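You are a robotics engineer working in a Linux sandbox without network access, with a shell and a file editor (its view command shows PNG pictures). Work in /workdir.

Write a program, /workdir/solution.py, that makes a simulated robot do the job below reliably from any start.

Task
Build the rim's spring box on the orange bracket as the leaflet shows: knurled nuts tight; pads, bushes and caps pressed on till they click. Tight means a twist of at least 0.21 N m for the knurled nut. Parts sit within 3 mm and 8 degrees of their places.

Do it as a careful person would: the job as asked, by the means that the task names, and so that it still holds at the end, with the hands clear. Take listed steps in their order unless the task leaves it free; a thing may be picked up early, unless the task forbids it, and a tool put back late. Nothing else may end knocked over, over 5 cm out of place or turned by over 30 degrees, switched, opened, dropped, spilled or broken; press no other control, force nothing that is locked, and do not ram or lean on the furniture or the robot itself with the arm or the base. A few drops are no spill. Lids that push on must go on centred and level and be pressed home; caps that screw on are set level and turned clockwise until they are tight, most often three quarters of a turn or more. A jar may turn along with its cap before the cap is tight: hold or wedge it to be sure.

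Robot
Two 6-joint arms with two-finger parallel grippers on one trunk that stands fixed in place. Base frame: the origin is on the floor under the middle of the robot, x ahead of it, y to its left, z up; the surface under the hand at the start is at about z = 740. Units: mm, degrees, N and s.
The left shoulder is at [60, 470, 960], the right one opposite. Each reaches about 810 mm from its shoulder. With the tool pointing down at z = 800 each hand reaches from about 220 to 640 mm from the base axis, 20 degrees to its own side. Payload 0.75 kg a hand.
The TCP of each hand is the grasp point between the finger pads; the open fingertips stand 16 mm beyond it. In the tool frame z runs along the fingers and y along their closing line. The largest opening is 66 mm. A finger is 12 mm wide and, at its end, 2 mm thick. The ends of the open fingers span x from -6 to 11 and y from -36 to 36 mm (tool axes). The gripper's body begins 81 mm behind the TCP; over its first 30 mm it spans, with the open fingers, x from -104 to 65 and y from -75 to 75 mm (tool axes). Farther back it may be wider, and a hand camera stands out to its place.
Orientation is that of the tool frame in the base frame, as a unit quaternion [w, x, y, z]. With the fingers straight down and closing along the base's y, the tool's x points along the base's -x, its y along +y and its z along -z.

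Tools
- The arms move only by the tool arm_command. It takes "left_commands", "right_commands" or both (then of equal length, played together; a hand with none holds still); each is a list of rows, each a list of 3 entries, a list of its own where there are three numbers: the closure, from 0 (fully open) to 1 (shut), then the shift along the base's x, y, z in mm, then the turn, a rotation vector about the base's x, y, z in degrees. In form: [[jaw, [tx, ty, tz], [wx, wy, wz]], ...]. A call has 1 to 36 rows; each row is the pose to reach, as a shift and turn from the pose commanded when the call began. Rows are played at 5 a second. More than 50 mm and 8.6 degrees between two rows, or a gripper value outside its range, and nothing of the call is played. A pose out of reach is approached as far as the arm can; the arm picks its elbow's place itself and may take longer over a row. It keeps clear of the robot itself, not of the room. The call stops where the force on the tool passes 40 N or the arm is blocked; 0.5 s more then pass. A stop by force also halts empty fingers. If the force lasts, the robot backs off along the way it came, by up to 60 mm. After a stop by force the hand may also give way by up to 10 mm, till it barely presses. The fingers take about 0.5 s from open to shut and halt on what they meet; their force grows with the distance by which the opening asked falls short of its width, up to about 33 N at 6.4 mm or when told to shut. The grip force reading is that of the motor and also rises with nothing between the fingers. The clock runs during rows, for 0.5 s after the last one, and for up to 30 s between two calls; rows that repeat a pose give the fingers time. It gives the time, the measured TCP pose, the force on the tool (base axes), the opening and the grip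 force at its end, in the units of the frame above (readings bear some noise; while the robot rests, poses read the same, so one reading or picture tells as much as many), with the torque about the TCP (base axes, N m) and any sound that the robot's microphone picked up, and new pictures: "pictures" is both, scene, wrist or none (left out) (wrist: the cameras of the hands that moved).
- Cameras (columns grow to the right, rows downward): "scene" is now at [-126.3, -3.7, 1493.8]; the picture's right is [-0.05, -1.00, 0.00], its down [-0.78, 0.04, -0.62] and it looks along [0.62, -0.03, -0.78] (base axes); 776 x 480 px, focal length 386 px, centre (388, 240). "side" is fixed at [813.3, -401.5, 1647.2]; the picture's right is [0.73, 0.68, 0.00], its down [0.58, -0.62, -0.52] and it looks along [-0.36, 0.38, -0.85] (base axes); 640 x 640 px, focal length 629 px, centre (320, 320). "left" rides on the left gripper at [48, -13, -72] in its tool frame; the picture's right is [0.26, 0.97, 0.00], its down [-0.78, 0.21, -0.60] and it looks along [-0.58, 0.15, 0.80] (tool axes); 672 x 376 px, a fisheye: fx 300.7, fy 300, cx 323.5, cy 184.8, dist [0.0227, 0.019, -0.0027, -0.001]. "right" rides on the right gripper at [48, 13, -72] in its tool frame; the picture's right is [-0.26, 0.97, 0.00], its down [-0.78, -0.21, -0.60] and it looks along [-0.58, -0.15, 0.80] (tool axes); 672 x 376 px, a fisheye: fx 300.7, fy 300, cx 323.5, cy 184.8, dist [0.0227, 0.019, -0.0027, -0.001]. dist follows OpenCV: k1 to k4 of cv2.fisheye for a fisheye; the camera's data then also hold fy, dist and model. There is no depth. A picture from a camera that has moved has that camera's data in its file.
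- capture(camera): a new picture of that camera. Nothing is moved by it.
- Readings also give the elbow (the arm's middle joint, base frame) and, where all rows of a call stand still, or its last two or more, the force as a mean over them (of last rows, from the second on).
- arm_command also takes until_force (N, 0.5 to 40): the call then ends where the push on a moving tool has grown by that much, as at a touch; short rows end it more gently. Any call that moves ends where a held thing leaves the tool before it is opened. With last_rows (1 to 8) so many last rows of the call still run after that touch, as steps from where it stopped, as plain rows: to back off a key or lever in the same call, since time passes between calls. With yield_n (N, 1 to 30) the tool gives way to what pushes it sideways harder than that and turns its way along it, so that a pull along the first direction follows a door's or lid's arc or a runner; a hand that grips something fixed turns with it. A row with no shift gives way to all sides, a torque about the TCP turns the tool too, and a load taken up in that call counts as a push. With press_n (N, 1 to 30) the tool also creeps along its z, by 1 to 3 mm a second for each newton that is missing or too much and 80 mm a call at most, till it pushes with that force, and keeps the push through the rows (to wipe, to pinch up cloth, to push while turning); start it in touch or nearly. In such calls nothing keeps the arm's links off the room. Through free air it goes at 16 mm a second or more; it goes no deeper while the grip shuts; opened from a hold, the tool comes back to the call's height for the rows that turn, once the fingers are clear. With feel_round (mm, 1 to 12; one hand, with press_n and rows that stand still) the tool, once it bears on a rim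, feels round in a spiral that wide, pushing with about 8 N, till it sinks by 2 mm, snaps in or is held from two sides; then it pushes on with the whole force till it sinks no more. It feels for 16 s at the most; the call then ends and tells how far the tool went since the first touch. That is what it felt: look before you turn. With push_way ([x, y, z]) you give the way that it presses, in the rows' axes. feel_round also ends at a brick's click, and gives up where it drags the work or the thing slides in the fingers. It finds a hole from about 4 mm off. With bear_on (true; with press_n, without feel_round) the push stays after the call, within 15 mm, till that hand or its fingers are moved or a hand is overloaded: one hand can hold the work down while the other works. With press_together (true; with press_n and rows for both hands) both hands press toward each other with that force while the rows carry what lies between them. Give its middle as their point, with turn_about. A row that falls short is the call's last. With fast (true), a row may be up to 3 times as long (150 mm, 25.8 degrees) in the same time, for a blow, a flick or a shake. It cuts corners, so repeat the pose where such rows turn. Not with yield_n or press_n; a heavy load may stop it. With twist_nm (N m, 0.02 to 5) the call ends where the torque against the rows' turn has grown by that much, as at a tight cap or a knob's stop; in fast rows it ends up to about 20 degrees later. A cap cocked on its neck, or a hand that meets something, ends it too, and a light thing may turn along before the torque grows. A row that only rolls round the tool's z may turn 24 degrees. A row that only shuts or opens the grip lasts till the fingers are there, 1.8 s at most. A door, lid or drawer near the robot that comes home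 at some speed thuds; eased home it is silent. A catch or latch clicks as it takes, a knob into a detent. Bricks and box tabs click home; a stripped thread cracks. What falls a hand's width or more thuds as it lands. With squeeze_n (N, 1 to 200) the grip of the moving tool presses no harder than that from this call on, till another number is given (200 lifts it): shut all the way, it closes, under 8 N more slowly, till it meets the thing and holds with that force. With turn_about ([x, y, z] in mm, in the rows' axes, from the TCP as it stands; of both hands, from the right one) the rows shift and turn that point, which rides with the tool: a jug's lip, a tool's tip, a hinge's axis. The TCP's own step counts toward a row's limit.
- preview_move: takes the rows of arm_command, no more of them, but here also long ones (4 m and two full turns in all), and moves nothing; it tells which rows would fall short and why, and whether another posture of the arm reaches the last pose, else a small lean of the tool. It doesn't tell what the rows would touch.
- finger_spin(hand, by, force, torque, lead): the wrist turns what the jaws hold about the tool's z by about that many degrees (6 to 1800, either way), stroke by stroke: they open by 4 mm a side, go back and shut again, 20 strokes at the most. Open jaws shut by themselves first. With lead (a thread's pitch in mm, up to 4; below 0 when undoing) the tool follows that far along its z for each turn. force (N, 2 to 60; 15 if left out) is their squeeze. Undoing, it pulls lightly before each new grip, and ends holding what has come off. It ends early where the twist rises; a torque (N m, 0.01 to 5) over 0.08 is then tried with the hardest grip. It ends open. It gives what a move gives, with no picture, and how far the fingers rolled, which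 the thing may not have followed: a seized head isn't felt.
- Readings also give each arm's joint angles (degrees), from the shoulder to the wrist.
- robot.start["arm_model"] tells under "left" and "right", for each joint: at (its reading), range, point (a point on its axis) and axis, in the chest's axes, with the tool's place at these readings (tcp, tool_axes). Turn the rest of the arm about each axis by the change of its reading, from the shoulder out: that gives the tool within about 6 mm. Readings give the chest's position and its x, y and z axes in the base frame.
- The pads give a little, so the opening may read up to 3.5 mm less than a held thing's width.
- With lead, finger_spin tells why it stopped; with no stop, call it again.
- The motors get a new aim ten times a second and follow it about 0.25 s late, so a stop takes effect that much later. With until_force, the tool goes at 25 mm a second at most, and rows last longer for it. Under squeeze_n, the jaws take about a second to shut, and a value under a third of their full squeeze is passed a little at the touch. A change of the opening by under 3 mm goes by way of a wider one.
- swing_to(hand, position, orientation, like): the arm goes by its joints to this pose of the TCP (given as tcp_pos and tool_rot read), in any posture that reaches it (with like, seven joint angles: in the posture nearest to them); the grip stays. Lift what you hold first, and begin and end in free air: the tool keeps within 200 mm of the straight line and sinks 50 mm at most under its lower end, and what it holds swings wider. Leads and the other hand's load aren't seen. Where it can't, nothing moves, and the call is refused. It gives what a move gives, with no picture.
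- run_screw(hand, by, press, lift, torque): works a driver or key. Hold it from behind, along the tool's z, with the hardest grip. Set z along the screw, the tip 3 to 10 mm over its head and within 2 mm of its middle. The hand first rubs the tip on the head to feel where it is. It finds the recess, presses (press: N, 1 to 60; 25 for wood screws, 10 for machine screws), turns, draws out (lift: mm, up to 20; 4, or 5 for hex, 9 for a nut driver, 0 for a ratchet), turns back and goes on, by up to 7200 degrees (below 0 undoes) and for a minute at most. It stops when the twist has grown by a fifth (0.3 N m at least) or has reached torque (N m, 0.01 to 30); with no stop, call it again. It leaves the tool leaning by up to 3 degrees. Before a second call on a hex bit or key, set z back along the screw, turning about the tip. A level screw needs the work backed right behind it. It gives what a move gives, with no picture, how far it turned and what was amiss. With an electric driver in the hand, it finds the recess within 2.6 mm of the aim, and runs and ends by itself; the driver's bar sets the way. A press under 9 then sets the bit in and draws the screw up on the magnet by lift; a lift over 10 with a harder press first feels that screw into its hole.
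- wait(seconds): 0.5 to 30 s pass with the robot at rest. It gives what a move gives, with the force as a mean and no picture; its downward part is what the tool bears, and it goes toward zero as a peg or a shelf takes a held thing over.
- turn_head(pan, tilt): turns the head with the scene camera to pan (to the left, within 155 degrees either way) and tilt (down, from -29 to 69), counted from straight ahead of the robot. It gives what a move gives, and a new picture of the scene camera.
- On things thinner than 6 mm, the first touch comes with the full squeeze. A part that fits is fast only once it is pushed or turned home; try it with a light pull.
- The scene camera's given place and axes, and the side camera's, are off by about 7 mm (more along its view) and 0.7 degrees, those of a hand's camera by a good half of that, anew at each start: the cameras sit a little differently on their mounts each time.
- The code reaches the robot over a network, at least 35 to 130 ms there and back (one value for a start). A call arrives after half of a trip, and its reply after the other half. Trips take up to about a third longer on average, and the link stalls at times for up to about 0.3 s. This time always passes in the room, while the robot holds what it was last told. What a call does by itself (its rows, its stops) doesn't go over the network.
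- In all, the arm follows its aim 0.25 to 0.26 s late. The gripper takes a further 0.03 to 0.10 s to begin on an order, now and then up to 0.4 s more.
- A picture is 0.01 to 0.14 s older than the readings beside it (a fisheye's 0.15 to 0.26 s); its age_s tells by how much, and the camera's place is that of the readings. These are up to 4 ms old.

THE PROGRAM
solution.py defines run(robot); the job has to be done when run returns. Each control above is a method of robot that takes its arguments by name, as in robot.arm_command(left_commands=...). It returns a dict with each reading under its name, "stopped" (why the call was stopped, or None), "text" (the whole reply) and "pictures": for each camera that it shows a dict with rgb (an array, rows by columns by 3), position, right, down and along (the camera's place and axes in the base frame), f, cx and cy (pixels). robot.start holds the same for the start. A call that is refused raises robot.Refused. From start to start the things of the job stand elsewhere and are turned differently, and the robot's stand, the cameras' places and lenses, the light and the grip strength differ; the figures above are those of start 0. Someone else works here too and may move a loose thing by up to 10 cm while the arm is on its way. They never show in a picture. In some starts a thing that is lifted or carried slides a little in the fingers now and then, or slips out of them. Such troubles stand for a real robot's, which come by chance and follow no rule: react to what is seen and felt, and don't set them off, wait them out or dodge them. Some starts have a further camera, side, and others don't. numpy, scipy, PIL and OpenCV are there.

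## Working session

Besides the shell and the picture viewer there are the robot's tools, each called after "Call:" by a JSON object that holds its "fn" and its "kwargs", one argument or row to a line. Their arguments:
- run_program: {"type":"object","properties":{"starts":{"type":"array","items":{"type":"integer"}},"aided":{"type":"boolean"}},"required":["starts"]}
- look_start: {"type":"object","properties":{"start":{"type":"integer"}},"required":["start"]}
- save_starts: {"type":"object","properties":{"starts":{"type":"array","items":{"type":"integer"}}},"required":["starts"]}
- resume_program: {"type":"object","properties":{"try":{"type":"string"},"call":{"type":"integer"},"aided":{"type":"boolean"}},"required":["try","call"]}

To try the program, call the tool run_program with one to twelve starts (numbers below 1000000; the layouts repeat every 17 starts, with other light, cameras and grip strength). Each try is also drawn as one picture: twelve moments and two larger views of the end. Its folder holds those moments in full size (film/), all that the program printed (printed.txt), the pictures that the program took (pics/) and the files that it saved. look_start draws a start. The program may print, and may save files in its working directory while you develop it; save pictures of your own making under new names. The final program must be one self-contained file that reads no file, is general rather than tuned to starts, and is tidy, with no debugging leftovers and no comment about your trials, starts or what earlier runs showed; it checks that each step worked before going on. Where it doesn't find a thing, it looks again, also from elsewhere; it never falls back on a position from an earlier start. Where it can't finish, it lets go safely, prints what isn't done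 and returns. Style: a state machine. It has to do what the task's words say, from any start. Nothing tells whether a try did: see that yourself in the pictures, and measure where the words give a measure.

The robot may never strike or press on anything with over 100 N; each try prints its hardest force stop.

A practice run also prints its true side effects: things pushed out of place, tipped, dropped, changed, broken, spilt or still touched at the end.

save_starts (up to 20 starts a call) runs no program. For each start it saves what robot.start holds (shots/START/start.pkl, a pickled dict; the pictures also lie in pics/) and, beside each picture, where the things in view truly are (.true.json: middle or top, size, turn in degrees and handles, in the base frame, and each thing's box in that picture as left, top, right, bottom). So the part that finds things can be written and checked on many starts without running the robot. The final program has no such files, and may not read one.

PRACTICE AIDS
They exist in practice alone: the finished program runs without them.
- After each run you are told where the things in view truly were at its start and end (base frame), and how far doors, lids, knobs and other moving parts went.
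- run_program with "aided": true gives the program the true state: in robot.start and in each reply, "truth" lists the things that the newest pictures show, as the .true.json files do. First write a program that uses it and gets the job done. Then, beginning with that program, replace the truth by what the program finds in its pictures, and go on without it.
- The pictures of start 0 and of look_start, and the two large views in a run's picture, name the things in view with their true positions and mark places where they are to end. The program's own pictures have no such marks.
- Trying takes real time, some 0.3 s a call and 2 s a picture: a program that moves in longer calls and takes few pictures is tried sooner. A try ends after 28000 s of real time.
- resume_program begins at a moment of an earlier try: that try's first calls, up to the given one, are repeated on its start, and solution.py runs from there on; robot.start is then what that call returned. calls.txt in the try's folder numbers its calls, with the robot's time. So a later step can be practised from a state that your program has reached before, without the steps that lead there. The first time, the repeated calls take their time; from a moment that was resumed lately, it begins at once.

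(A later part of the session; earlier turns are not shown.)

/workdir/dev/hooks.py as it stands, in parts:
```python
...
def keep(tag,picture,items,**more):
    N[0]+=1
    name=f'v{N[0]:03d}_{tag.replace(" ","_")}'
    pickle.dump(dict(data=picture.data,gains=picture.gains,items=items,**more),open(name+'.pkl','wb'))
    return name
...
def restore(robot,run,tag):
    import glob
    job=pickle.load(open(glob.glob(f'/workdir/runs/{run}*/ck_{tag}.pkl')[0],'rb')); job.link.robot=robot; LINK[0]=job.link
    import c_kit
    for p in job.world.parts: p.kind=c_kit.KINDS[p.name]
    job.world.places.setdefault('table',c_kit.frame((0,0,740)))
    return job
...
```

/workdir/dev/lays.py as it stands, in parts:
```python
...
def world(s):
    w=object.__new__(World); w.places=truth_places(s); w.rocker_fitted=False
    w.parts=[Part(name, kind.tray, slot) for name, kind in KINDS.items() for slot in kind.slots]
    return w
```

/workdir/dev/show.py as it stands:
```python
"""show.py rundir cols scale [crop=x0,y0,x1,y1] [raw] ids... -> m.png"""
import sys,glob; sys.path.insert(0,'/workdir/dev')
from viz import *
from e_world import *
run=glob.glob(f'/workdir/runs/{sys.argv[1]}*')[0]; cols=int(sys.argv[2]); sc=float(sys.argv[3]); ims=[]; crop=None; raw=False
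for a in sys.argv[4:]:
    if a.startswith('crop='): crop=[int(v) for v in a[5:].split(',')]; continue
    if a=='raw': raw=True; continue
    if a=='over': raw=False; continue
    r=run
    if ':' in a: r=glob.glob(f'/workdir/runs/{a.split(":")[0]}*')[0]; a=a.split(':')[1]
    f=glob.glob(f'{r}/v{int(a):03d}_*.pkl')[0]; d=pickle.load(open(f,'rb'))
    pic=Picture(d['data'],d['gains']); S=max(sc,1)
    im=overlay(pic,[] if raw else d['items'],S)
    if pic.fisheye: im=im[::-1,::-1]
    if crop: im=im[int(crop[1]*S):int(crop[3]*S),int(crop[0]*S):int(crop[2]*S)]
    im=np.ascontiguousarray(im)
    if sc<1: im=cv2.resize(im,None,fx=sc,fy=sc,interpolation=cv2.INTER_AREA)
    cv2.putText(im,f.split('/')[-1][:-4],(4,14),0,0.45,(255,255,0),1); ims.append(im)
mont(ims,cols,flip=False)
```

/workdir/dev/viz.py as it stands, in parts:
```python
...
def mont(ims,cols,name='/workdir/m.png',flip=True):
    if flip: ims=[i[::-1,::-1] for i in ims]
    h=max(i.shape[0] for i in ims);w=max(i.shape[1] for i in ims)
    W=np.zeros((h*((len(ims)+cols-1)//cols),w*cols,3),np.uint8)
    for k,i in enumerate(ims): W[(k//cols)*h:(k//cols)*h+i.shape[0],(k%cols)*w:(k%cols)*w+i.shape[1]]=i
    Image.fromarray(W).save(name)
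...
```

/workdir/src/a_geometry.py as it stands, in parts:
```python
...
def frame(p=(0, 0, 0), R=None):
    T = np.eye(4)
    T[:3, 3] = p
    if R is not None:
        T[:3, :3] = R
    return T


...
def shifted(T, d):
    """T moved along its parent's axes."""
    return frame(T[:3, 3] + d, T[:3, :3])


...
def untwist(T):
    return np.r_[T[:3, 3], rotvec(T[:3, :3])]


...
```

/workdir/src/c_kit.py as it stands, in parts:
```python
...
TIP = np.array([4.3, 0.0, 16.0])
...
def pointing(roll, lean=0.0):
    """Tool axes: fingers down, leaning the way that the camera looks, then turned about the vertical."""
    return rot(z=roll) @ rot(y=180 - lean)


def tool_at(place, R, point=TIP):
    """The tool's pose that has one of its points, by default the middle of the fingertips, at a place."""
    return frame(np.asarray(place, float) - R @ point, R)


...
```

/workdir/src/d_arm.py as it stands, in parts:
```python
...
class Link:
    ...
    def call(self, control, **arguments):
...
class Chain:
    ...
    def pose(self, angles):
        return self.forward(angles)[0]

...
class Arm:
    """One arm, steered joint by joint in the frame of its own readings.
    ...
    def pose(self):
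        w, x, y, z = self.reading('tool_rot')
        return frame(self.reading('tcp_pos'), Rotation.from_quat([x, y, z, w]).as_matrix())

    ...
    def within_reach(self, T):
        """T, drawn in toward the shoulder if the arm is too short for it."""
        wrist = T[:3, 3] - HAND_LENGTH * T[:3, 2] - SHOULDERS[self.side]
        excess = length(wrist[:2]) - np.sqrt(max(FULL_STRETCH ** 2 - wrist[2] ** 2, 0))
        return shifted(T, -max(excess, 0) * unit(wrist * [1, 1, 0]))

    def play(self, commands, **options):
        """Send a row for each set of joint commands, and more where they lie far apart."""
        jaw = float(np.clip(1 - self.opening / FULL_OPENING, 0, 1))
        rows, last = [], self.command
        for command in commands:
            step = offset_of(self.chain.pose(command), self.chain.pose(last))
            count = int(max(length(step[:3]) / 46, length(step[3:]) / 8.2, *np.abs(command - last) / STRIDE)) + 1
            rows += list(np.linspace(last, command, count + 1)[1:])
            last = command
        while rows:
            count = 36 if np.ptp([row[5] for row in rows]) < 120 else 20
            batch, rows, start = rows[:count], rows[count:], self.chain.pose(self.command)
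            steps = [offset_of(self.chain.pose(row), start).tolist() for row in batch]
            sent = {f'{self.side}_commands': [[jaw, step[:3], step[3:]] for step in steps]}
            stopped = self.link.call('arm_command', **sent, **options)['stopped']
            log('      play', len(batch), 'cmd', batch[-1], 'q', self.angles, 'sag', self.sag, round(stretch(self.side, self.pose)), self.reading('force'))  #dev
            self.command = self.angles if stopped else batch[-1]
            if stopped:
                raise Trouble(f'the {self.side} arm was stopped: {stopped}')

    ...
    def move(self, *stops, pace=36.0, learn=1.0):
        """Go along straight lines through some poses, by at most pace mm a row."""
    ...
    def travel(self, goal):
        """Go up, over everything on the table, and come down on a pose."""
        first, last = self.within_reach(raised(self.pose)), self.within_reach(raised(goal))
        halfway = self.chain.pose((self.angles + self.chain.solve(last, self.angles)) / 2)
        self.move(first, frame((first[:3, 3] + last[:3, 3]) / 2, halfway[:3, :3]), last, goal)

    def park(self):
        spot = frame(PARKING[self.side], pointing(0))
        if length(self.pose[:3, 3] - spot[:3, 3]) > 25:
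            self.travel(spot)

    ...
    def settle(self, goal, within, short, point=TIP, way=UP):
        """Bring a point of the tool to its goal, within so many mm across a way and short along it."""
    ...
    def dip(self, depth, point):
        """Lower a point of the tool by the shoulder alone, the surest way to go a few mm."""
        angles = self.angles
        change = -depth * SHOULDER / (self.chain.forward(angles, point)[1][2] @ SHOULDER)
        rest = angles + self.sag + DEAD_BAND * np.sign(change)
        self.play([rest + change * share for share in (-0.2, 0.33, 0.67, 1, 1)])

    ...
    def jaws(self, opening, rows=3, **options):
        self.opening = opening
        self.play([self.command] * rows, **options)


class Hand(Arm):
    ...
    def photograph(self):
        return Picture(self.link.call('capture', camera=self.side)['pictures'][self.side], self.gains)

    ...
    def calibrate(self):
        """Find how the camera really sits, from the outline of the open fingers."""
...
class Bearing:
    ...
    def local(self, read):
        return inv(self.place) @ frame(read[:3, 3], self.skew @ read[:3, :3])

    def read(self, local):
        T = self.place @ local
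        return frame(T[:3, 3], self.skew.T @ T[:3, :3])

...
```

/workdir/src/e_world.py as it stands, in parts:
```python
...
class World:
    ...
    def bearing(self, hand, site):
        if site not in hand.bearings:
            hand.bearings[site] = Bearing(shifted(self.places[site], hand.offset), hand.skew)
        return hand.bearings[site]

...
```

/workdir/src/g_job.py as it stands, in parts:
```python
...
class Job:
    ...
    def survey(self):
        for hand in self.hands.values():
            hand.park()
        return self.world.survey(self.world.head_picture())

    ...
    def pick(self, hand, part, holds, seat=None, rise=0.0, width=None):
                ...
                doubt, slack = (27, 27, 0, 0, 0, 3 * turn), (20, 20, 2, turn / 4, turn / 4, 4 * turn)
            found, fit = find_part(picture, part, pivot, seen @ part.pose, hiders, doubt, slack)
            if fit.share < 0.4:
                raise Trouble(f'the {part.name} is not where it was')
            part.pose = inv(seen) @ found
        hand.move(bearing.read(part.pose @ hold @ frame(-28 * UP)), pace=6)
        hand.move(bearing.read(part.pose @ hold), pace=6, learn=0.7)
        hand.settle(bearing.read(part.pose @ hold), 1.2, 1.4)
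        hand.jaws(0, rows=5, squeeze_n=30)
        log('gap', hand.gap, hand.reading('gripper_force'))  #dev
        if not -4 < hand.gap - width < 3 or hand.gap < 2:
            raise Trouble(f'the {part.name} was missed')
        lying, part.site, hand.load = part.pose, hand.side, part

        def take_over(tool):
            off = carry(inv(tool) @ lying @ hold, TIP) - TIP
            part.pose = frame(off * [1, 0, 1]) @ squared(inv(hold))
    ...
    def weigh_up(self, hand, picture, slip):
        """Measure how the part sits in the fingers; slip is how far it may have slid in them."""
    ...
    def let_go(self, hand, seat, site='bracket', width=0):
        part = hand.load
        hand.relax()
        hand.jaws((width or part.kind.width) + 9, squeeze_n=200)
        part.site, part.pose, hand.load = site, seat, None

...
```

View /workdir/runs/035_start0/film.png

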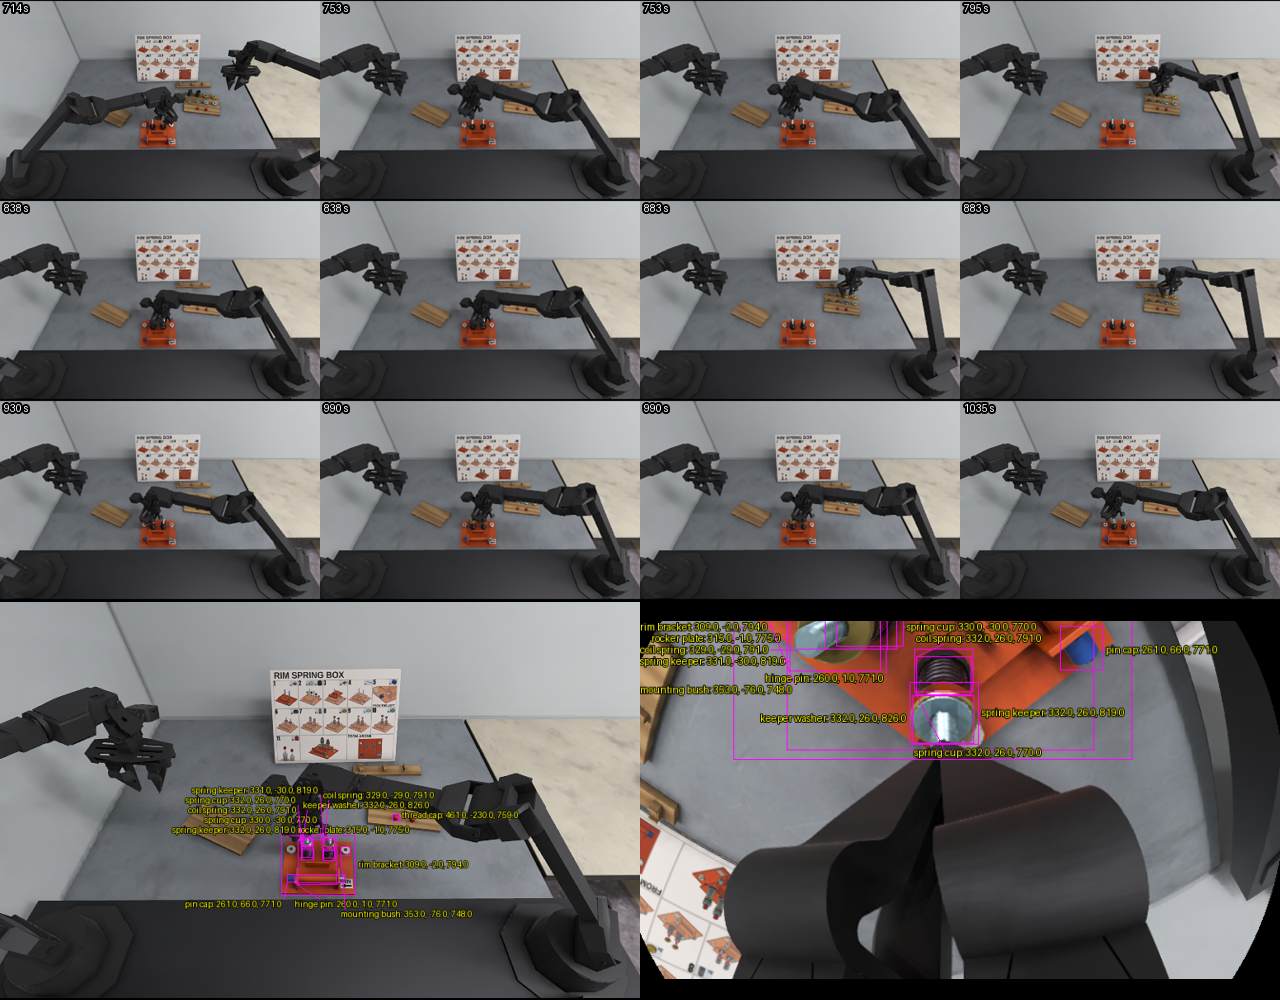

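```bash
cd /workdir; ls runs/00[2-8]*/ | head -120 | tr '\n' ' '
```

```text
runs/002_start1/: pics  runs/003_start0/: calls.txt film.png printed.txt r0.pkl r0.png r1.pkl r1.png r2.pkl r2.png r3.pkl r3.png r4.pkl r4.png r5.pkl r5.png r6.pkl r6.png s0.pkl s0.png s1.pkl s1.png solution.py  runs/004_start0/: c0.pkl c0.png c1.pkl c1.png c10.pkl c10.png c11.pkl c11.png c2.pkl c2.png c3.pkl c3.png c4.pkl c4.png c5.pkl c5.png c6.pkl c6.png c7.pkl c7.png c8.pkl c8.png c9.pkl c9.png calls.txt film.png printed.txt solution.py  runs/005_start0/: c0.pkl c0.png c1.pkl c1.png c10.pkl c10.png c11.pkl c11.png c12.pkl c12.png c13.pkl c13.png c14.pkl c14.png c15.pkl c15.png c16.pkl c16.png c17.pkl c17.png c18.pkl c18.png c19.pkl c19.png c2.pkl c2.png c20.pkl c20.png c21.pkl c21.png c22.pkl c22.png c23.pkl c23.png c24.pkl c24.png c25.pkl c25.png c3.pkl c3.png c4.pkl c4.png c5.pkl c5.png c6.pkl c6.png c7.pkl c7.png c8.pkl c8.png c9.pkl c9.png calls.txt film.png printed.txt solution.py  runs/006_start0/: a.pkl a.png b.pkl b.png 
```

```bash
cd /workdir; python3 - <<'E'
import sys; sys.path.insert(0,'dev')
from viz import *
ims=[np.array(Image.open(f'runs/004_start0/c{k}.png').convert('RGB')) for k in range(12)]
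mont([cv2.resize(i,None,fx=.5,fy=.5,interpolation=cv2.INTER_AREA) for i in ims],4,flip=False)
E
```

```text
(no output)
```

View /workdir/m.png

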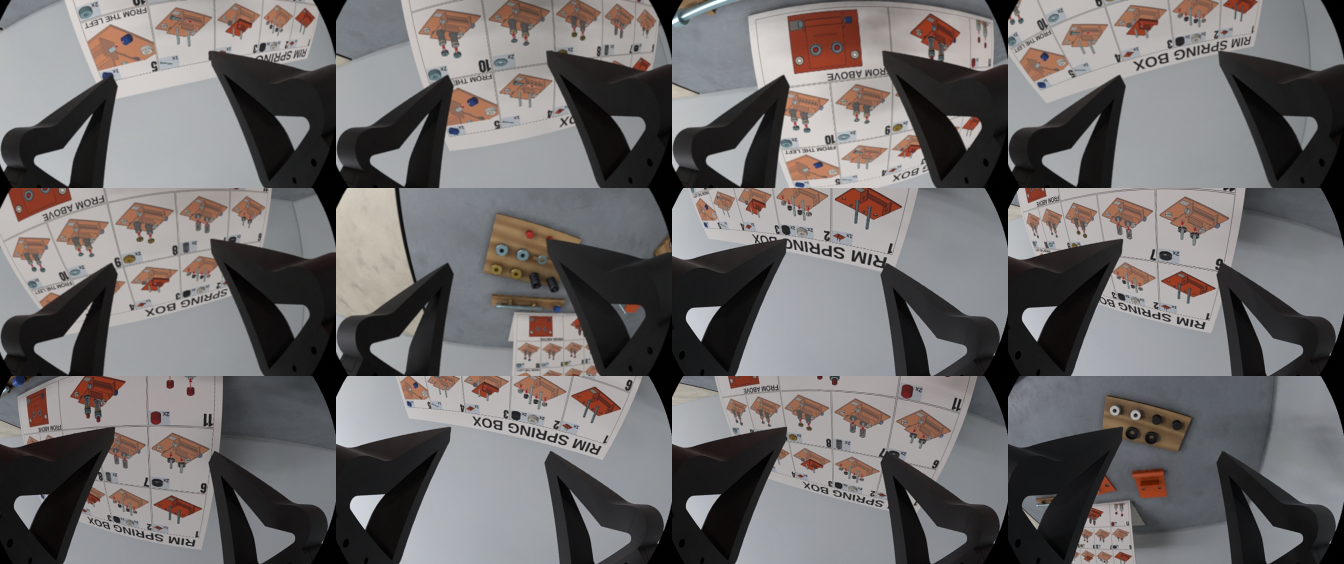

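```bash
cd /workdir; cat > solution.py <<'E'
import sys; sys.path.insert(0,'/workdir/src')
from g_job import *
import traceback
def run(robot):
    try: go(robot)
    except Exception: log(traceback.format_exc())
def go(robot):
    j=restore(robot,'035_start0',18); h=j.hands['right']; l=j.hands['left']
    b=j.world.bearing(h,'bracket'); h.opening=66
    h.travel(b.read(tool_at((22-25,-28-40,90),pointing(58,50))))
    keep('side',h.photograph(),[])
    h.move(b.read(tool_at((22-25,-28-40,78),pointing(58,55))))
    keep('side',h.photograph(),[])
    h.park()
    l.opening=66
    for y in (50,110):
        l.travel(tool_at((690,y,815),pointing(-30,58)))
        keep('leaf',l.photograph(),[])
    l.park()
    b=j.world.bearing(h,'right tray')
    h.travel(b.read(tool_at((-0.5-45,-50,35),pointing(20,45))))
    keep('nut',h.photograph(),[])
E
```

```text
(no output)
```

Call:
{"fn": "resume_program", "kwargs": {
  "try": "035_start0",
  "call": 554
}}

```text
start 0: the program ran to its end; ended at 1031 s after 13 calls; force stops 0; side effects: none; picture: runs/036_start0/film.png
truly, at the start (base frame, mm): rim bracket middle [587.0, 13.0, 794.0], turned -82.0 degrees; rocker plate middle [647.0, 245.0, 754.0], turned -95.0 degrees; hinge pin middle [671.0, -267.0, 770.0], turned 0.0 degrees; spring cup middle [471.0, 290.0, 757.0], turned -117.0 degrees; coil spring middle [574.0, -196.0, 774.0], turned -99.0 degrees; spring keeper middle [559.0, -295.0, 758.0], turned -99.0 degrees; keeper washer middle [521.0, -188.0, 761.0], turned -99.0 degrees; spring cup middle [448.0, 245.0, 757.0], turned -117.0 degrees; coil spring middle [566.0, -245.0, 774.0], turned -29.0 degrees; spring keeper middle [551.0, -344.0, 758.0], turned -99.0 degrees; keeper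 washer middle [514.0, -238.0, 761.0], turned -99.0 degrees; pin cap middle [670.0, -147.0, 770.0], turned 0.0 degrees; bump pad middle [447.0, 358.0, 760.0], turned -117.0 degrees; mounting bush middle [402.0, 269.0, 759.0], turned -117.0 degrees; knurled nut middle [507.0, -287.0, 758.0], turned -99.0 degrees; thread cap middle [463.0, -230.0, 759.0], turned -99.0 degrees
truly, at the end (base frame, mm): rim bracket middle [309.0, 3.0, 794.0], turned -90.0 degrees; rocker plate middle [315.0, 4.0, 775.0], turned -91.0 degrees; hinge pin middle [260.0, 5.0, 771.0], turned 0.0 degrees; spring cup middle [330.0, -25.0, 770.0], turned -136.0 degrees; coil spring middle [331.0, 31.0, 791.0], turned -74.0 degrees; spring keeper middle [332.0, 30.0, 815.0], turned -48.0 degrees; keeper washer middle [521.0, -188.0, 761.0], turned -99.0 degrees; spring cup middle [331.0, 30.0, 770.0], turned -14.0 degrees; coil spring middle [329.0, -25.0, 791.0], turned 15.0 degrees; spring keeper middle [552.0, -345.0, 758.0], turned -98.0 degrees; keeper washer middle [514.0, -237.0, 761.0], turned -99.0 degrees; pin cap middle [260.0, 69.0, 771.0], turned 0.0 degrees; bump pad middle [367.0, -27.0, 753.0], turned 93.0 degrees; mounting bush middle [354.0, -71.0, 748.0], turned -130.0 degrees; knurled nut middle [507.0, -287.0, 758.0], turned -99.0 degrees; thread cap middle [463.0, -230.0, 759.0], turned -99.0 degrees
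```

```bash
cd /workdir; cat runs/036_start0/log.txt | grep -v play | tail; python3 dev/show.py 036 3 2 raw crop=170,0,500,300 1 2 3 4 5
```

```text
[ 997.8 #555] SAID right hand out of reach, approached as far as the arm can: row 21 (row 21: the arm can't take that pose from this posture; short by 7.0 mm and 0.0 degrees)
```

View /workdir/m.png

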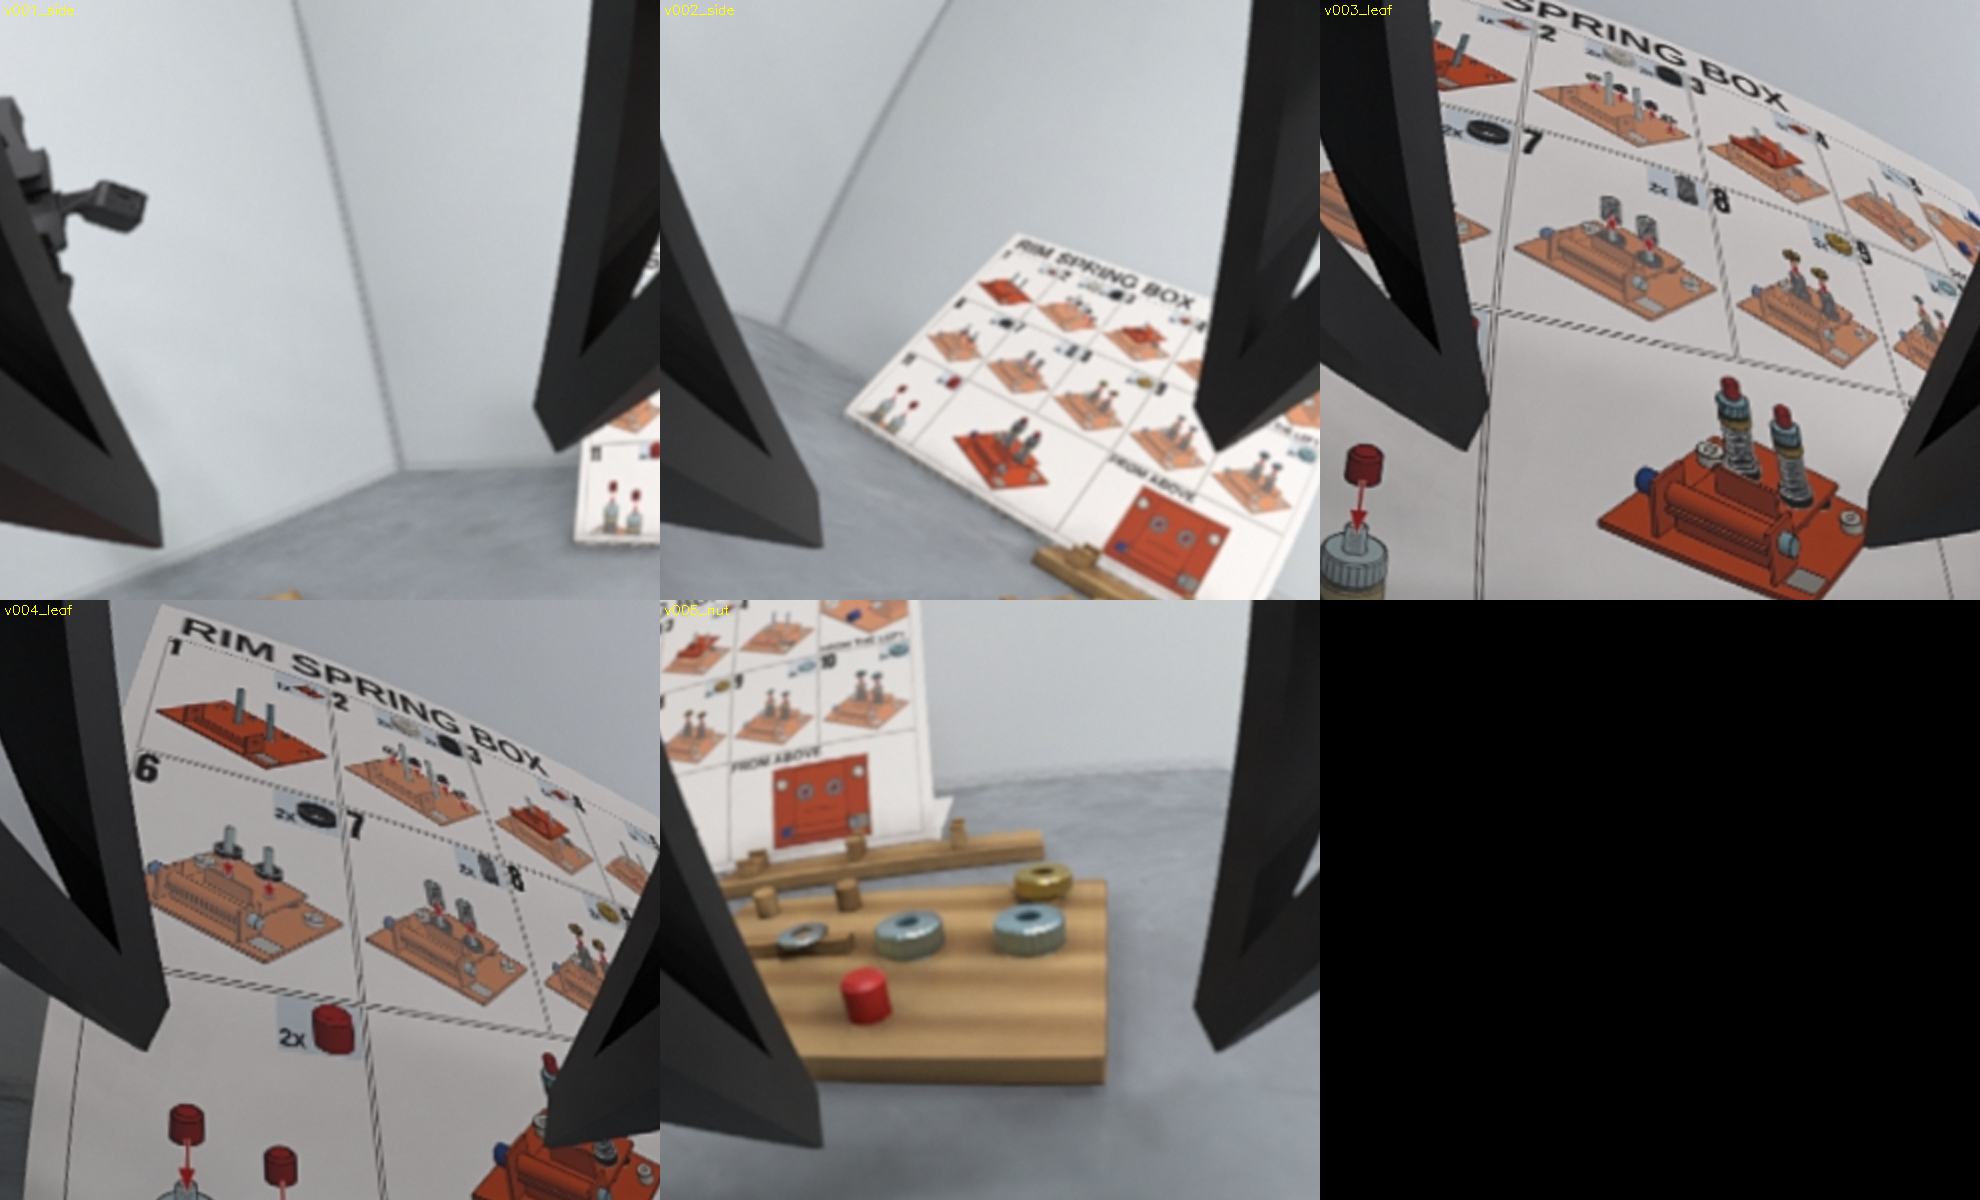

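```bash
cd /workdir
python3 - <<'E'
s=open('/workdir/src/d_arm.py').read()
s=s.replace("""            stopped = self.link.call('arm_command', **sent, **options)['stopped']
""","""            reply = self.link.call('arm_command', **sent, **options)
            stopped = reply['stopped'] or 'out of reach' in reply['text'] and 'out of reach'
""")
open('/workdir/src/d_arm.py','w').write(s)
s=open('/workdir/src/g_job.py').read()
s=s.replace("hand.jaws(0, rows=5, squeeze_n=30)","hand.jaws(0, rows=5, squeeze_n=getattr(self, 'sq', 30))")
open('/workdir/src/g_job.py','w').write(s)
E
cat > solution.py <<'E'
import sys; sys.path.insert(0,'/workdir/src')
from g_job import *
import traceback
def run(robot):
    try: go(robot)
    except Exception: log(traceback.format_exc())
def go(robot):
    j=Job(robot)
    for h in j.hands.values(): h.park()
    for h in j.hands.values(): h.calibrate()
    j.survey()
    k=0
    for side,names in (('right',('keeper','nut','thread cap')),('left',('cup','pad','bush'))):
      h=j.hands[side]
      for part in [p for p in j.world.parts if p.name in names]:
        k+=1; j.sq=30 if k%2 else 200
        site=part.site; stage='pick'
        try:
            j.pick(h,part,part.kind.holds); at=h.pose; lying=inv(j.world.bearing(h,site).local(at)); p0=part.pose
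            spot=j.world.bearing(h,site).local(at)@part.pose
            def chk(t):
                j.weigh_up(h,h.photograph(),2.0); log('EV',k,part.name,j.sq,t,untwist(part.pose@inv(p0))[:3],h.gap)
            stage='lift'; h.move(shifted(at,30*UP),pace=6); chk(stage)
            stage='up'; h.move(h.within_reach(shifted(at,120*UP))); chk(stage)
            stage='across'; h.move(frame((330,0,900),at[:3,:3])); chk(stage)
            stage='wait'; j.link.call('wait',seconds=5); chk(stage)
            stage='back'; h.move(h.within_reach(shifted(at,120*UP)),shifted(at,30*UP)); chk(stage)
            stage='down'; h.settle(shifted(at,8*UP),3,3); h.dip(h.pose[2,3]-at[2,3]+1,TIP)
            j.let_go(h,spot,site); h.move(shifted(h.pose,30*UP),pace=10)
        except Trouble as t:
            log('EV TROUBLE',k,part.name,j.sq,stage,t); h.load=None; h.opening=50
            keep('trouble',h.photograph(),[])
            h.move(shifted(h.pose,30*UP),pace=10)
      h.park()
E
```

```text
(no output)
```

Call:
{"fn": "run_program", "kwargs": {
  "starts": [0,1,2,3,4,5,6,7]
}}

```text
start 0: the program ran to its end; ended at 516 s after 288 calls; force stops 0; side effects: none; picture: runs/037_start0/film.png
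truly, at the start (base frame, mm): rim bracket middle [587.0, 13.0, 794.0], turned -82.0 degrees; rocker plate middle [647.0, 245.0, 754.0], turned -95.0 degrees; hinge pin middle [671.0, -267.0, 770.0], turned 0.0 degrees; spring cup middle [471.0, 290.0, 757.0], turned -117.0 degrees; coil spring middle [574.0, -196.0, 774.0], turned -99.0 degrees; spring keeper middle [559.0, -295.0, 758.0], turned -99.0 degrees; keeper washer middle [521.0, -188.0, 761.0], turned -99.0 degrees; spring cup middle [448.0, 245.0, 757.0], turned -117.0 degrees; coil spring middle [566.0, -245.0, 774.0], turned -29.0 degrees; spring keeper middle [551.0, -344.0, 758.0], turned -99.0 degrees; keeper washer middle [514.0, -238.0, 761.0], turned -99.0 degrees; pin cap middle [670.0, -147.0, 770.0], turned 0.0 degrees; bump pad middle [447.0, 358.0, 760.0], turned -117.0 degrees; mounting bush middle [402.0, 269.0, 759.0], turned -117.0 degrees; knurled nut middle [507.0, -287.0, 758.0], turned -99.0 degrees; thread cap middle [463.0, -230.0, 759.0], turned -99.0 degrees
truly, at the end (base frame, mm): rim bracket middle [587.0, 13.0, 794.0], turned -82.0 degrees; rocker plate middle [647.0, 245.0, 754.0], turned -95.0 degrees; hinge pin middle [671.0, -267.0, 770.0], turned 0.0 degrees; spring cup middle [466.0, 290.0, 757.0], turned -118.0 degrees; coil spring middle [574.0, -196.0, 774.0], turned -99.0 degrees; spring keeper middle [554.0, -295.0, 758.0], turned -99.0 degrees; keeper washer middle [521.0, -188.0, 761.0], turned -99.0 degrees; spring cup middle [444.0, 246.0, 757.0], turned -117.0 degrees; coil spring middle [566.0, -245.0, 774.0], turned -29.0 degrees; spring keeper middle [545.0, -345.0, 758.0], turned -98.0 degrees; keeper washer middle [514.0, -237.0, 761.0], turned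 -99.0 degrees; pin cap middle [670.0, -147.0, 770.0], turned 0.0 degrees; bump pad middle [443.0, 354.0, 760.0], turned -119.0 degrees; mounting bush middle [396.0, 271.0, 759.0], turned -109.0 degrees; knurled nut middle [502.0, -287.0, 758.0], turned -98.0 degrees; thread cap middle [457.0, -231.0, 759.0], turned -100.0 degrees

start 1: the program ran to its end; ended at 468 s after 267 calls; force stops 0; side effects: none; picture: runs/037_start1/film.png
truly, at the start (base frame, mm): rim bracket middle [576.0, 32.0, 794.0], turned -97.0 degrees; rocker plate middle [664.0, 211.0, 754.0], turned -83.0 degrees; hinge pin middle [658.0, -282.0, 770.0], turned -22.0 degrees; spring cup middle [486.0, 287.0, 757.0], turned -106.0 degrees; coil spring middle [545.0, -131.0, 774.0], turned -93.0 degrees; spring keeper middle [540.0, -231.0, 758.0], turned -93.0 degrees; keeper washer middle [492.0, -128.0, 761.0], turned -93.0 degrees; spring cup middle [472.0, 239.0, 757.0], turned -106.0 degrees; coil spring middle [542.0, -181.0, 774.0], turned -23.0 degrees; spring keeper middle [537.0, -281.0, 758.0], turned -93.0 degrees; keeper washer middle [489.0, -178.0, 761.0], turned -93.0 degrees; pin cap middle [703.0, -171.0, 770.0], turned -22.0 degrees; bump pad middle [450.0, 349.0, 760.0], turned -106.0 degrees; mounting bush middle [422.0, 253.0, 759.0], turned -106.0 degrees; knurled nut middle [487.0, -228.0, 758.0], turned -93.0 degrees; thread cap middle [437.0, -176.0, 759.0], turned -93.0 degrees
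truly, at the end (base frame, mm): rim bracket middle [576.0, 32.0, 794.0], turned -97.0 degrees; rocker plate middle [664.0, 211.0, 754.0], turned -83.0 degrees; hinge pin middle [658.0, -282.0, 770.0], turned -22.0 degrees; spring cup middle [482.0, 285.0, 757.0], turned -104.0 degrees; coil spring middle [545.0, -131.0, 774.0], turned -93.0 degrees; spring keeper middle [536.0, -230.0, 758.0], turned -93.0 degrees; keeper washer middle [492.0, -128.0, 761.0], turned -93.0 degrees; spring cup middle [468.0, 239.0, 757.0], turned -106.0 degrees; coil spring middle [542.0, -181.0, 774.0], turned -23.0 degrees; spring keeper middle [534.0, -279.0, 758.0], turned -100.0 degrees; keeper washer middle [489.0, -178.0, 761.0], turned -93.0 degrees; pin cap middle [703.0, -171.0, 770.0], turned -22.0 degrees; bump pad middle [446.0, 348.0, 760.0], turned -129.0 degrees; mounting bush middle [418.0, 254.0, 759.0], turned -103.0 degrees; knurled nut middle [492.0, -232.0, 758.0], turned -92.0 degrees; thread cap middle [434.0, -176.0, 759.0], turned -94.0 degrees

start 2: the program ran to its end; ended at 490 s after 271 calls; force stops 1, the hardest at 41 N; side effects: none; picture: runs/037_start2/film.png
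truly, at the start (base frame, mm): rim bracket middle [532.0, -4.0, 794.0], turned -78.0 degrees; rocker plate middle [666.0, 257.0, 754.0], turned -58.0 degrees; hinge pin middle [695.0, -197.0, 770.0], turned 12.0 degrees; spring cup middle [492.0, 307.0, 757.0], turned -86.0 degrees; coil spring middle [511.0, -158.0, 774.0], turned -89.0 degrees; spring keeper middle [514.0, -258.0, 758.0], turned -89.0 degrees; keeper washer middle [458.0, -160.0, 761.0], turned -89.0 degrees; spring cup middle [495.0, 257.0, 757.0], turned -86.0 degrees; coil spring middle [512.0, -208.0, 774.0], turned -19.0 degrees; spring keeper middle [515.0, -308.0, 758.0], turned -89.0 degrees; keeper washer middle [459.0, -210.0, 761.0], turned -89.0 degrees; pin cap middle [671.0, -79.0, 770.0], turned 12.0 degrees; bump pad middle [437.0, 353.0, 760.0], turned -86.0 degrees; mounting bush middle [443.0, 253.0, 759.0], turned -86.0 degrees; knurled nut middle [461.0, -260.0, 758.0], turned -89.0 degrees; thread cap middle [408.0, -211.0, 759.0], turned -89.0 degrees
truly, at the end (base frame, mm): rim bracket middle [532.0, -4.0, 794.0], turned -78.0 degrees; rocker plate middle [666.0, 257.0, 754.0], turned -58.0 degrees; hinge pin middle [695.0, -197.0, 770.0], turned 12.0 degrees; spring cup middle [487.0, 306.0, 757.0], turned -87.0 degrees; coil spring middle [512.0, -158.0, 774.0], turned -89.0 degrees; spring keeper middle [511.0, -257.0, 758.0], turned -88.0 degrees; keeper washer middle [459.0, -159.0, 761.0], turned -89.0 degrees; spring cup middle [492.0, 257.0, 757.0], turned -86.0 degrees; coil spring middle [513.0, -208.0, 774.0], turned -19.0 degrees; spring keeper middle [514.0, -307.0, 758.0], turned -90.0 degrees; keeper washer middle [460.0, -209.0, 761.0], turned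 -89.0 degrees; pin cap middle [671.0, -79.0, 770.0], turned 12.0 degrees; bump pad middle [431.0, 354.0, 760.0], turned -87.0 degrees; mounting bush middle [437.0, 256.0, 759.0], turned -86.0 degrees; knurled nut middle [457.0, -257.0, 758.0], turned -88.0 degrees; thread cap middle [405.0, -212.0, 759.0], turned -88.0 degrees

start 3: the program ran to its end; ended at 456 s after 253 calls; force stops 1, the hardest at 40 N; side effects: none; picture: runs/037_start3/film.png
truly, at the start (base frame, mm): rim bracket middle [578.0, 8.0, 794.0], turned -91.0 degrees; rocker plate middle [659.0, 203.0, 754.0], turned -107.0 degrees; hinge pin middle [609.0, -300.0, 770.0], turned 17.0 degrees; spring cup middle [470.0, 271.0, 757.0], turned -63.0 degrees; coil spring middle [427.0, -147.0, 774.0], turned -70.0 degrees; spring keeper middle [460.0, -241.0, 758.0], turned -70.0 degrees; keeper washer middle [377.0, -165.0, 761.0], turned -70.0 degrees; spring cup middle [492.0, 226.0, 757.0], turned -63.0 degrees; coil spring middle [443.0, -194.0, 774.0], turned 0.0 degrees; spring keeper middle [477.0, -289.0, 758.0], turned -70.0 degrees; keeper washer middle [394.0, -212.0, 761.0], turned -70.0 degrees; pin cap middle [573.0, -186.0, 770.0], turned 17.0 degrees; bump pad middle [401.0, 292.0, 760.0], turned -63.0 degrees; mounting bush middle [446.0, 203.0, 759.0], turned -63.0 degrees; knurled nut middle [410.0, -259.0, 758.0], turned -70.0 degrees; thread cap middle [345.0, -230.0, 759.0], turned -70.0 degrees
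truly, at the end (base frame, mm): rim bracket middle [578.0, 8.0, 794.0], turned -91.0 degrees; rocker plate middle [659.0, 203.0, 754.0], turned -107.0 degrees; hinge pin middle [609.0, -300.0, 770.0], turned 17.0 degrees; spring cup middle [467.0, 272.0, 757.0], turned -63.0 degrees; coil spring middle [427.0, -147.0, 774.0], turned -70.0 degrees; spring keeper middle [459.0, -241.0, 758.0], turned -69.0 degrees; keeper washer middle [377.0, -165.0, 761.0], turned -70.0 degrees; spring cup middle [487.0, 226.0, 757.0], turned -63.0 degrees; coil spring middle [444.0, -194.0, 774.0], turned 0.0 degrees; spring keeper middle [473.0, -290.0, 758.0], turned -70.0 degrees; keeper washer middle [394.0, -212.0, 761.0], turned -70.0 degrees; pin cap middle [573.0, -186.0, 770.0], turned 17.0 degrees; bump pad middle [395.0, 294.0, 760.0], turned -64.0 degrees; mounting bush middle [443.0, 204.0, 759.0], turned -63.0 degrees; knurled nut middle [382.0, -295.0, 758.0], turned -88.0 degrees; thread cap middle [343.0, -232.0, 759.0], turned -68.0 degrees

start 4: the program ran to its end; ended at 461 s after 249 calls; force stops 0; side effects: none; picture: runs/037_start4/film.png
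truly, at the start (base frame, mm): rim bracket middle [609.0, 28.0, 794.0], turned -85.0 degrees; rocker plate middle [659.0, 229.0, 754.0], turned -76.0 degrees; hinge pin middle [676.0, -246.0, 770.0], turned -12.0 degrees; spring cup middle [479.0, 324.0, 757.0], turned -69.0 degrees; coil spring middle [521.0, -153.0, 774.0], turned -64.0 degrees; spring keeper middle [565.0, -243.0, 758.0], turned -64.0 degrees; keeper washer middle [473.0, -176.0, 761.0], turned -64.0 degrees; spring cup middle [497.0, 278.0, 757.0], turned -69.0 degrees; coil spring middle [543.0, -198.0, 774.0], turned 6.0 degrees; spring keeper middle [586.0, -288.0, 758.0], turned -64.0 degrees; keeper washer middle [495.0, -221.0, 761.0], turned -64.0 degrees; pin cap middle [700.0, -128.0, 770.0], turned -12.0 degrees; bump pad middle [413.0, 353.0, 760.0], turned -69.0 degrees; mounting bush middle [448.0, 259.0, 759.0], turned -69.0 degrees; knurled nut middle [517.0, -266.0, 758.0], turned -64.0 degrees; thread cap middle [448.0, -244.0, 759.0], turned -64.0 degrees
truly, at the end (base frame, mm): rim bracket middle [609.0, 28.0, 794.0], turned -85.0 degrees; rocker plate middle [659.0, 229.0, 754.0], turned -76.0 degrees; hinge pin middle [676.0, -246.0, 770.0], turned -12.0 degrees; spring cup middle [470.0, 324.0, 757.0], turned -69.0 degrees; coil spring middle [521.0, -153.0, 774.0], turned -64.0 degrees; spring keeper middle [561.0, -241.0, 758.0], turned -65.0 degrees; keeper washer middle [473.0, -176.0, 761.0], turned -64.0 degrees; spring cup middle [493.0, 279.0, 757.0], turned -68.0 degrees; coil spring middle [543.0, -198.0, 774.0], turned 6.0 degrees; spring keeper middle [584.0, -288.0, 758.0], turned -64.0 degrees; keeper washer middle [495.0, -221.0, 761.0], turned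 -64.0 degrees; pin cap middle [700.0, -129.0, 770.0], turned -19.0 degrees; bump pad middle [409.0, 351.0, 760.0], turned -69.0 degrees; mounting bush middle [444.0, 260.0, 759.0], turned -70.0 degrees; knurled nut middle [500.0, -291.0, 758.0], turned -64.0 degrees; thread cap middle [442.0, -246.0, 759.0], turned -65.0 degrees

start 5: the program ran to its end; ended at 440 s after 250 calls; force stops 0; side effects: none; picture: runs/037_start5/film.png
truly, at the start (base frame, mm): rim bracket middle [567.0, 8.0, 794.0], turned -95.0 degrees; rocker plate middle [653.0, 211.0, 754.0], turned -95.0 degrees; hinge pin middle [699.0, -232.0, 770.0], turned 3.0 degrees; spring cup middle [504.0, 279.0, 757.0], turned -106.0 degrees; coil spring middle [589.0, -201.0, 774.0], turned -110.0 degrees; spring keeper middle [554.0, -295.0, 758.0], turned -110.0 degrees; keeper washer middle [540.0, -182.0, 761.0], turned -110.0 degrees; spring cup middle [491.0, 231.0, 757.0], turned -106.0 degrees; coil spring middle [572.0, -248.0, 774.0], turned -40.0 degrees; spring keeper middle [537.0, -341.0, 758.0], turned -110.0 degrees; keeper washer middle [522.0, -229.0, 761.0], turned -110.0 degrees; pin cap middle [692.0, -112.0, 770.0], turned 3.0 degrees; bump pad middle [468.0, 341.0, 760.0], turned -106.0 degrees; mounting bush middle [441.0, 245.0, 759.0], turned -106.0 degrees; knurled nut middle [505.0, -276.0, 758.0], turned -110.0 degrees; thread cap middle [473.0, -211.0, 759.0], turned -110.0 degrees
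truly, at the end (base frame, mm): rim bracket middle [567.0, 8.0, 794.0], turned -95.0 degrees; rocker plate middle [653.0, 211.0, 754.0], turned -95.0 degrees; hinge pin middle [699.0, -232.0, 770.0], turned 3.0 degrees; spring cup middle [441.0, 188.0, 757.0], turned -106.0 degrees; coil spring middle [589.0, -201.0, 774.0], turned -110.0 degrees; spring keeper middle [550.0, -293.0, 758.0], turned -110.0 degrees; keeper washer middle [540.0, -182.0, 761.0], turned -110.0 degrees; spring cup middle [485.0, 232.0, 757.0], turned -105.0 degrees; coil spring middle [572.0, -248.0, 774.0], turned -40.0 degrees; spring keeper middle [530.0, -337.0, 758.0], turned -111.0 degrees; keeper washer middle [522.0, -229.0, 761.0], turned -110.0 degrees; pin cap middle [692.0, -112.0, 770.0], turned 3.0 degrees; bump pad middle [465.0, 339.0, 760.0], turned -104.0 degrees; mounting bush middle [436.0, 245.0, 759.0], turned -106.0 degrees; knurled nut middle [505.0, -274.0, 758.0], turned -108.0 degrees; thread cap middle [470.0, -212.0, 759.0], turned -109.0 degrees

start 6: the program ran to its end; ended at 525 s after 288 calls; force stops 0; side effects: none; picture: runs/037_start6/film.png
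truly, at the start (base frame, mm): rim bracket middle [529.0, 14.0, 794.0], turned -88.0 degrees; rocker plate middle [666.0, 245.0, 754.0], turned -78.0 degrees; hinge pin middle [688.0, -220.0, 770.0], turned -1.0 degrees; spring cup middle [501.0, 324.0, 757.0], turned -99.0 degrees; coil spring middle [580.0, -182.0, 774.0], turned -96.0 degrees; spring keeper middle [571.0, -281.0, 758.0], turned -96.0 degrees; keeper washer middle [527.0, -177.0, 761.0], turned -96.0 degrees; spring cup middle [493.0, 274.0, 757.0], turned -99.0 degrees; coil spring middle [575.0, -232.0, 774.0], turned -26.0 degrees; spring keeper middle [566.0, -331.0, 758.0], turned -96.0 degrees; keeper washer middle [523.0, -226.0, 761.0], turned -96.0 degrees; pin cap middle [689.0, -100.0, 770.0], turned -1.0 degrees; bump pad middle [457.0, 381.0, 760.0], turned -99.0 degrees; mounting bush middle [442.0, 282.0, 759.0], turned -99.0 degrees; knurled nut middle [518.0, -276.0, 758.0], turned -96.0 degrees; thread cap middle [471.0, -221.0, 759.0], turned -96.0 degrees
truly, at the end (base frame, mm): rim bracket middle [529.0, 14.0, 794.0], turned -88.0 degrees; rocker plate middle [666.0, 245.0, 754.0], turned -78.0 degrees; hinge pin middle [688.0, -220.0, 770.0], turned -1.0 degrees; spring cup middle [498.0, 325.0, 757.0], turned -98.0 degrees; coil spring middle [580.0, -182.0, 774.0], turned -96.0 degrees; spring keeper middle [569.0, -277.0, 758.0], turned -94.0 degrees; keeper washer middle [527.0, -177.0, 761.0], turned -96.0 degrees; spring cup middle [490.0, 273.0, 757.0], turned -99.0 degrees; coil spring middle [575.0, -232.0, 774.0], turned -26.0 degrees; spring keeper middle [564.0, -329.0, 758.0], turned -96.0 degrees; keeper washer middle [523.0, -226.0, 761.0], turned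 -96.0 degrees; pin cap middle [689.0, -100.0, 770.0], turned -1.0 degrees; bump pad middle [457.0, 383.0, 760.0], turned -99.0 degrees; mounting bush middle [437.0, 284.0, 759.0], turned -99.0 degrees; knurled nut middle [514.0, -275.0, 758.0], turned -95.0 degrees; thread cap middle [467.0, -223.0, 759.0], turned -97.0 degrees

start 7: the program ran to its end; ended at 503 s after 284 calls; force stops 0; side effects: none; picture: runs/037_start7/film.png
truly, at the start (base frame, mm): rim bracket middle [596.0, 30.0, 794.0], turned -98.0 degrees; rocker plate middle [650.0, 253.0, 754.0], turned -93.0 degrees; hinge pin middle [670.0, -273.0, 770.0], turned 1.0 degrees; spring cup middle [509.0, 313.0, 757.0], turned -93.0 degrees; coil spring middle [588.0, -150.0, 774.0], turned -85.0 degrees; spring keeper middle [597.0, -249.0, 758.0], turned -85.0 degrees; keeper washer middle [535.0, -155.0, 761.0], turned -85.0 degrees; spring cup middle [507.0, 263.0, 757.0], turned -93.0 degrees; coil spring middle [592.0, -199.0, 774.0], turned -15.0 degrees; spring keeper middle [602.0, -299.0, 758.0], turned -85.0 degrees; keeper washer middle [540.0, -204.0, 761.0], turned -85.0 degrees; pin cap middle [667.0, -153.0, 770.0], turned 1.0 degrees; bump pad middle [460.0, 365.0, 760.0], turned -93.0 degrees; mounting bush middle [455.0, 265.0, 759.0], turned -93.0 degrees; knurled nut middle [544.0, -254.0, 758.0], turned -85.0 degrees; thread cap middle [488.0, -209.0, 759.0], turned -85.0 degrees
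truly, at the end (base frame, mm): rim bracket middle [596.0, 30.0, 794.0], turned -98.0 degrees; rocker plate middle [650.0, 253.0, 754.0], turned -93.0 degrees; hinge pin middle [670.0, -273.0, 770.0], turned 1.0 degrees; spring cup middle [505.0, 315.0, 757.0], turned -93.0 degrees; coil spring middle [588.0, -150.0, 774.0], turned -85.0 degrees; spring keeper middle [596.0, -250.0, 758.0], turned -84.0 degrees; keeper washer middle [535.0, -155.0, 761.0], turned -85.0 degrees; spring cup middle [502.0, 264.0, 757.0], turned -92.0 degrees; coil spring middle [592.0, -199.0, 774.0], turned -15.0 degrees; spring keeper middle [599.0, -299.0, 758.0], turned -84.0 degrees; keeper washer middle [540.0, -204.0, 761.0], turned -85.0 degrees; pin cap middle [667.0, -153.0, 770.0], turned -6.0 degrees; bump pad middle [458.0, 363.0, 760.0], turned -92.0 degrees; mounting bush middle [450.0, 267.0, 759.0], turned -94.0 degrees; knurled nut middle [540.0, -256.0, 758.0], turned -84.0 degrees; thread cap middle [486.0, -208.0, 759.0], turned -85.0 degrees
```

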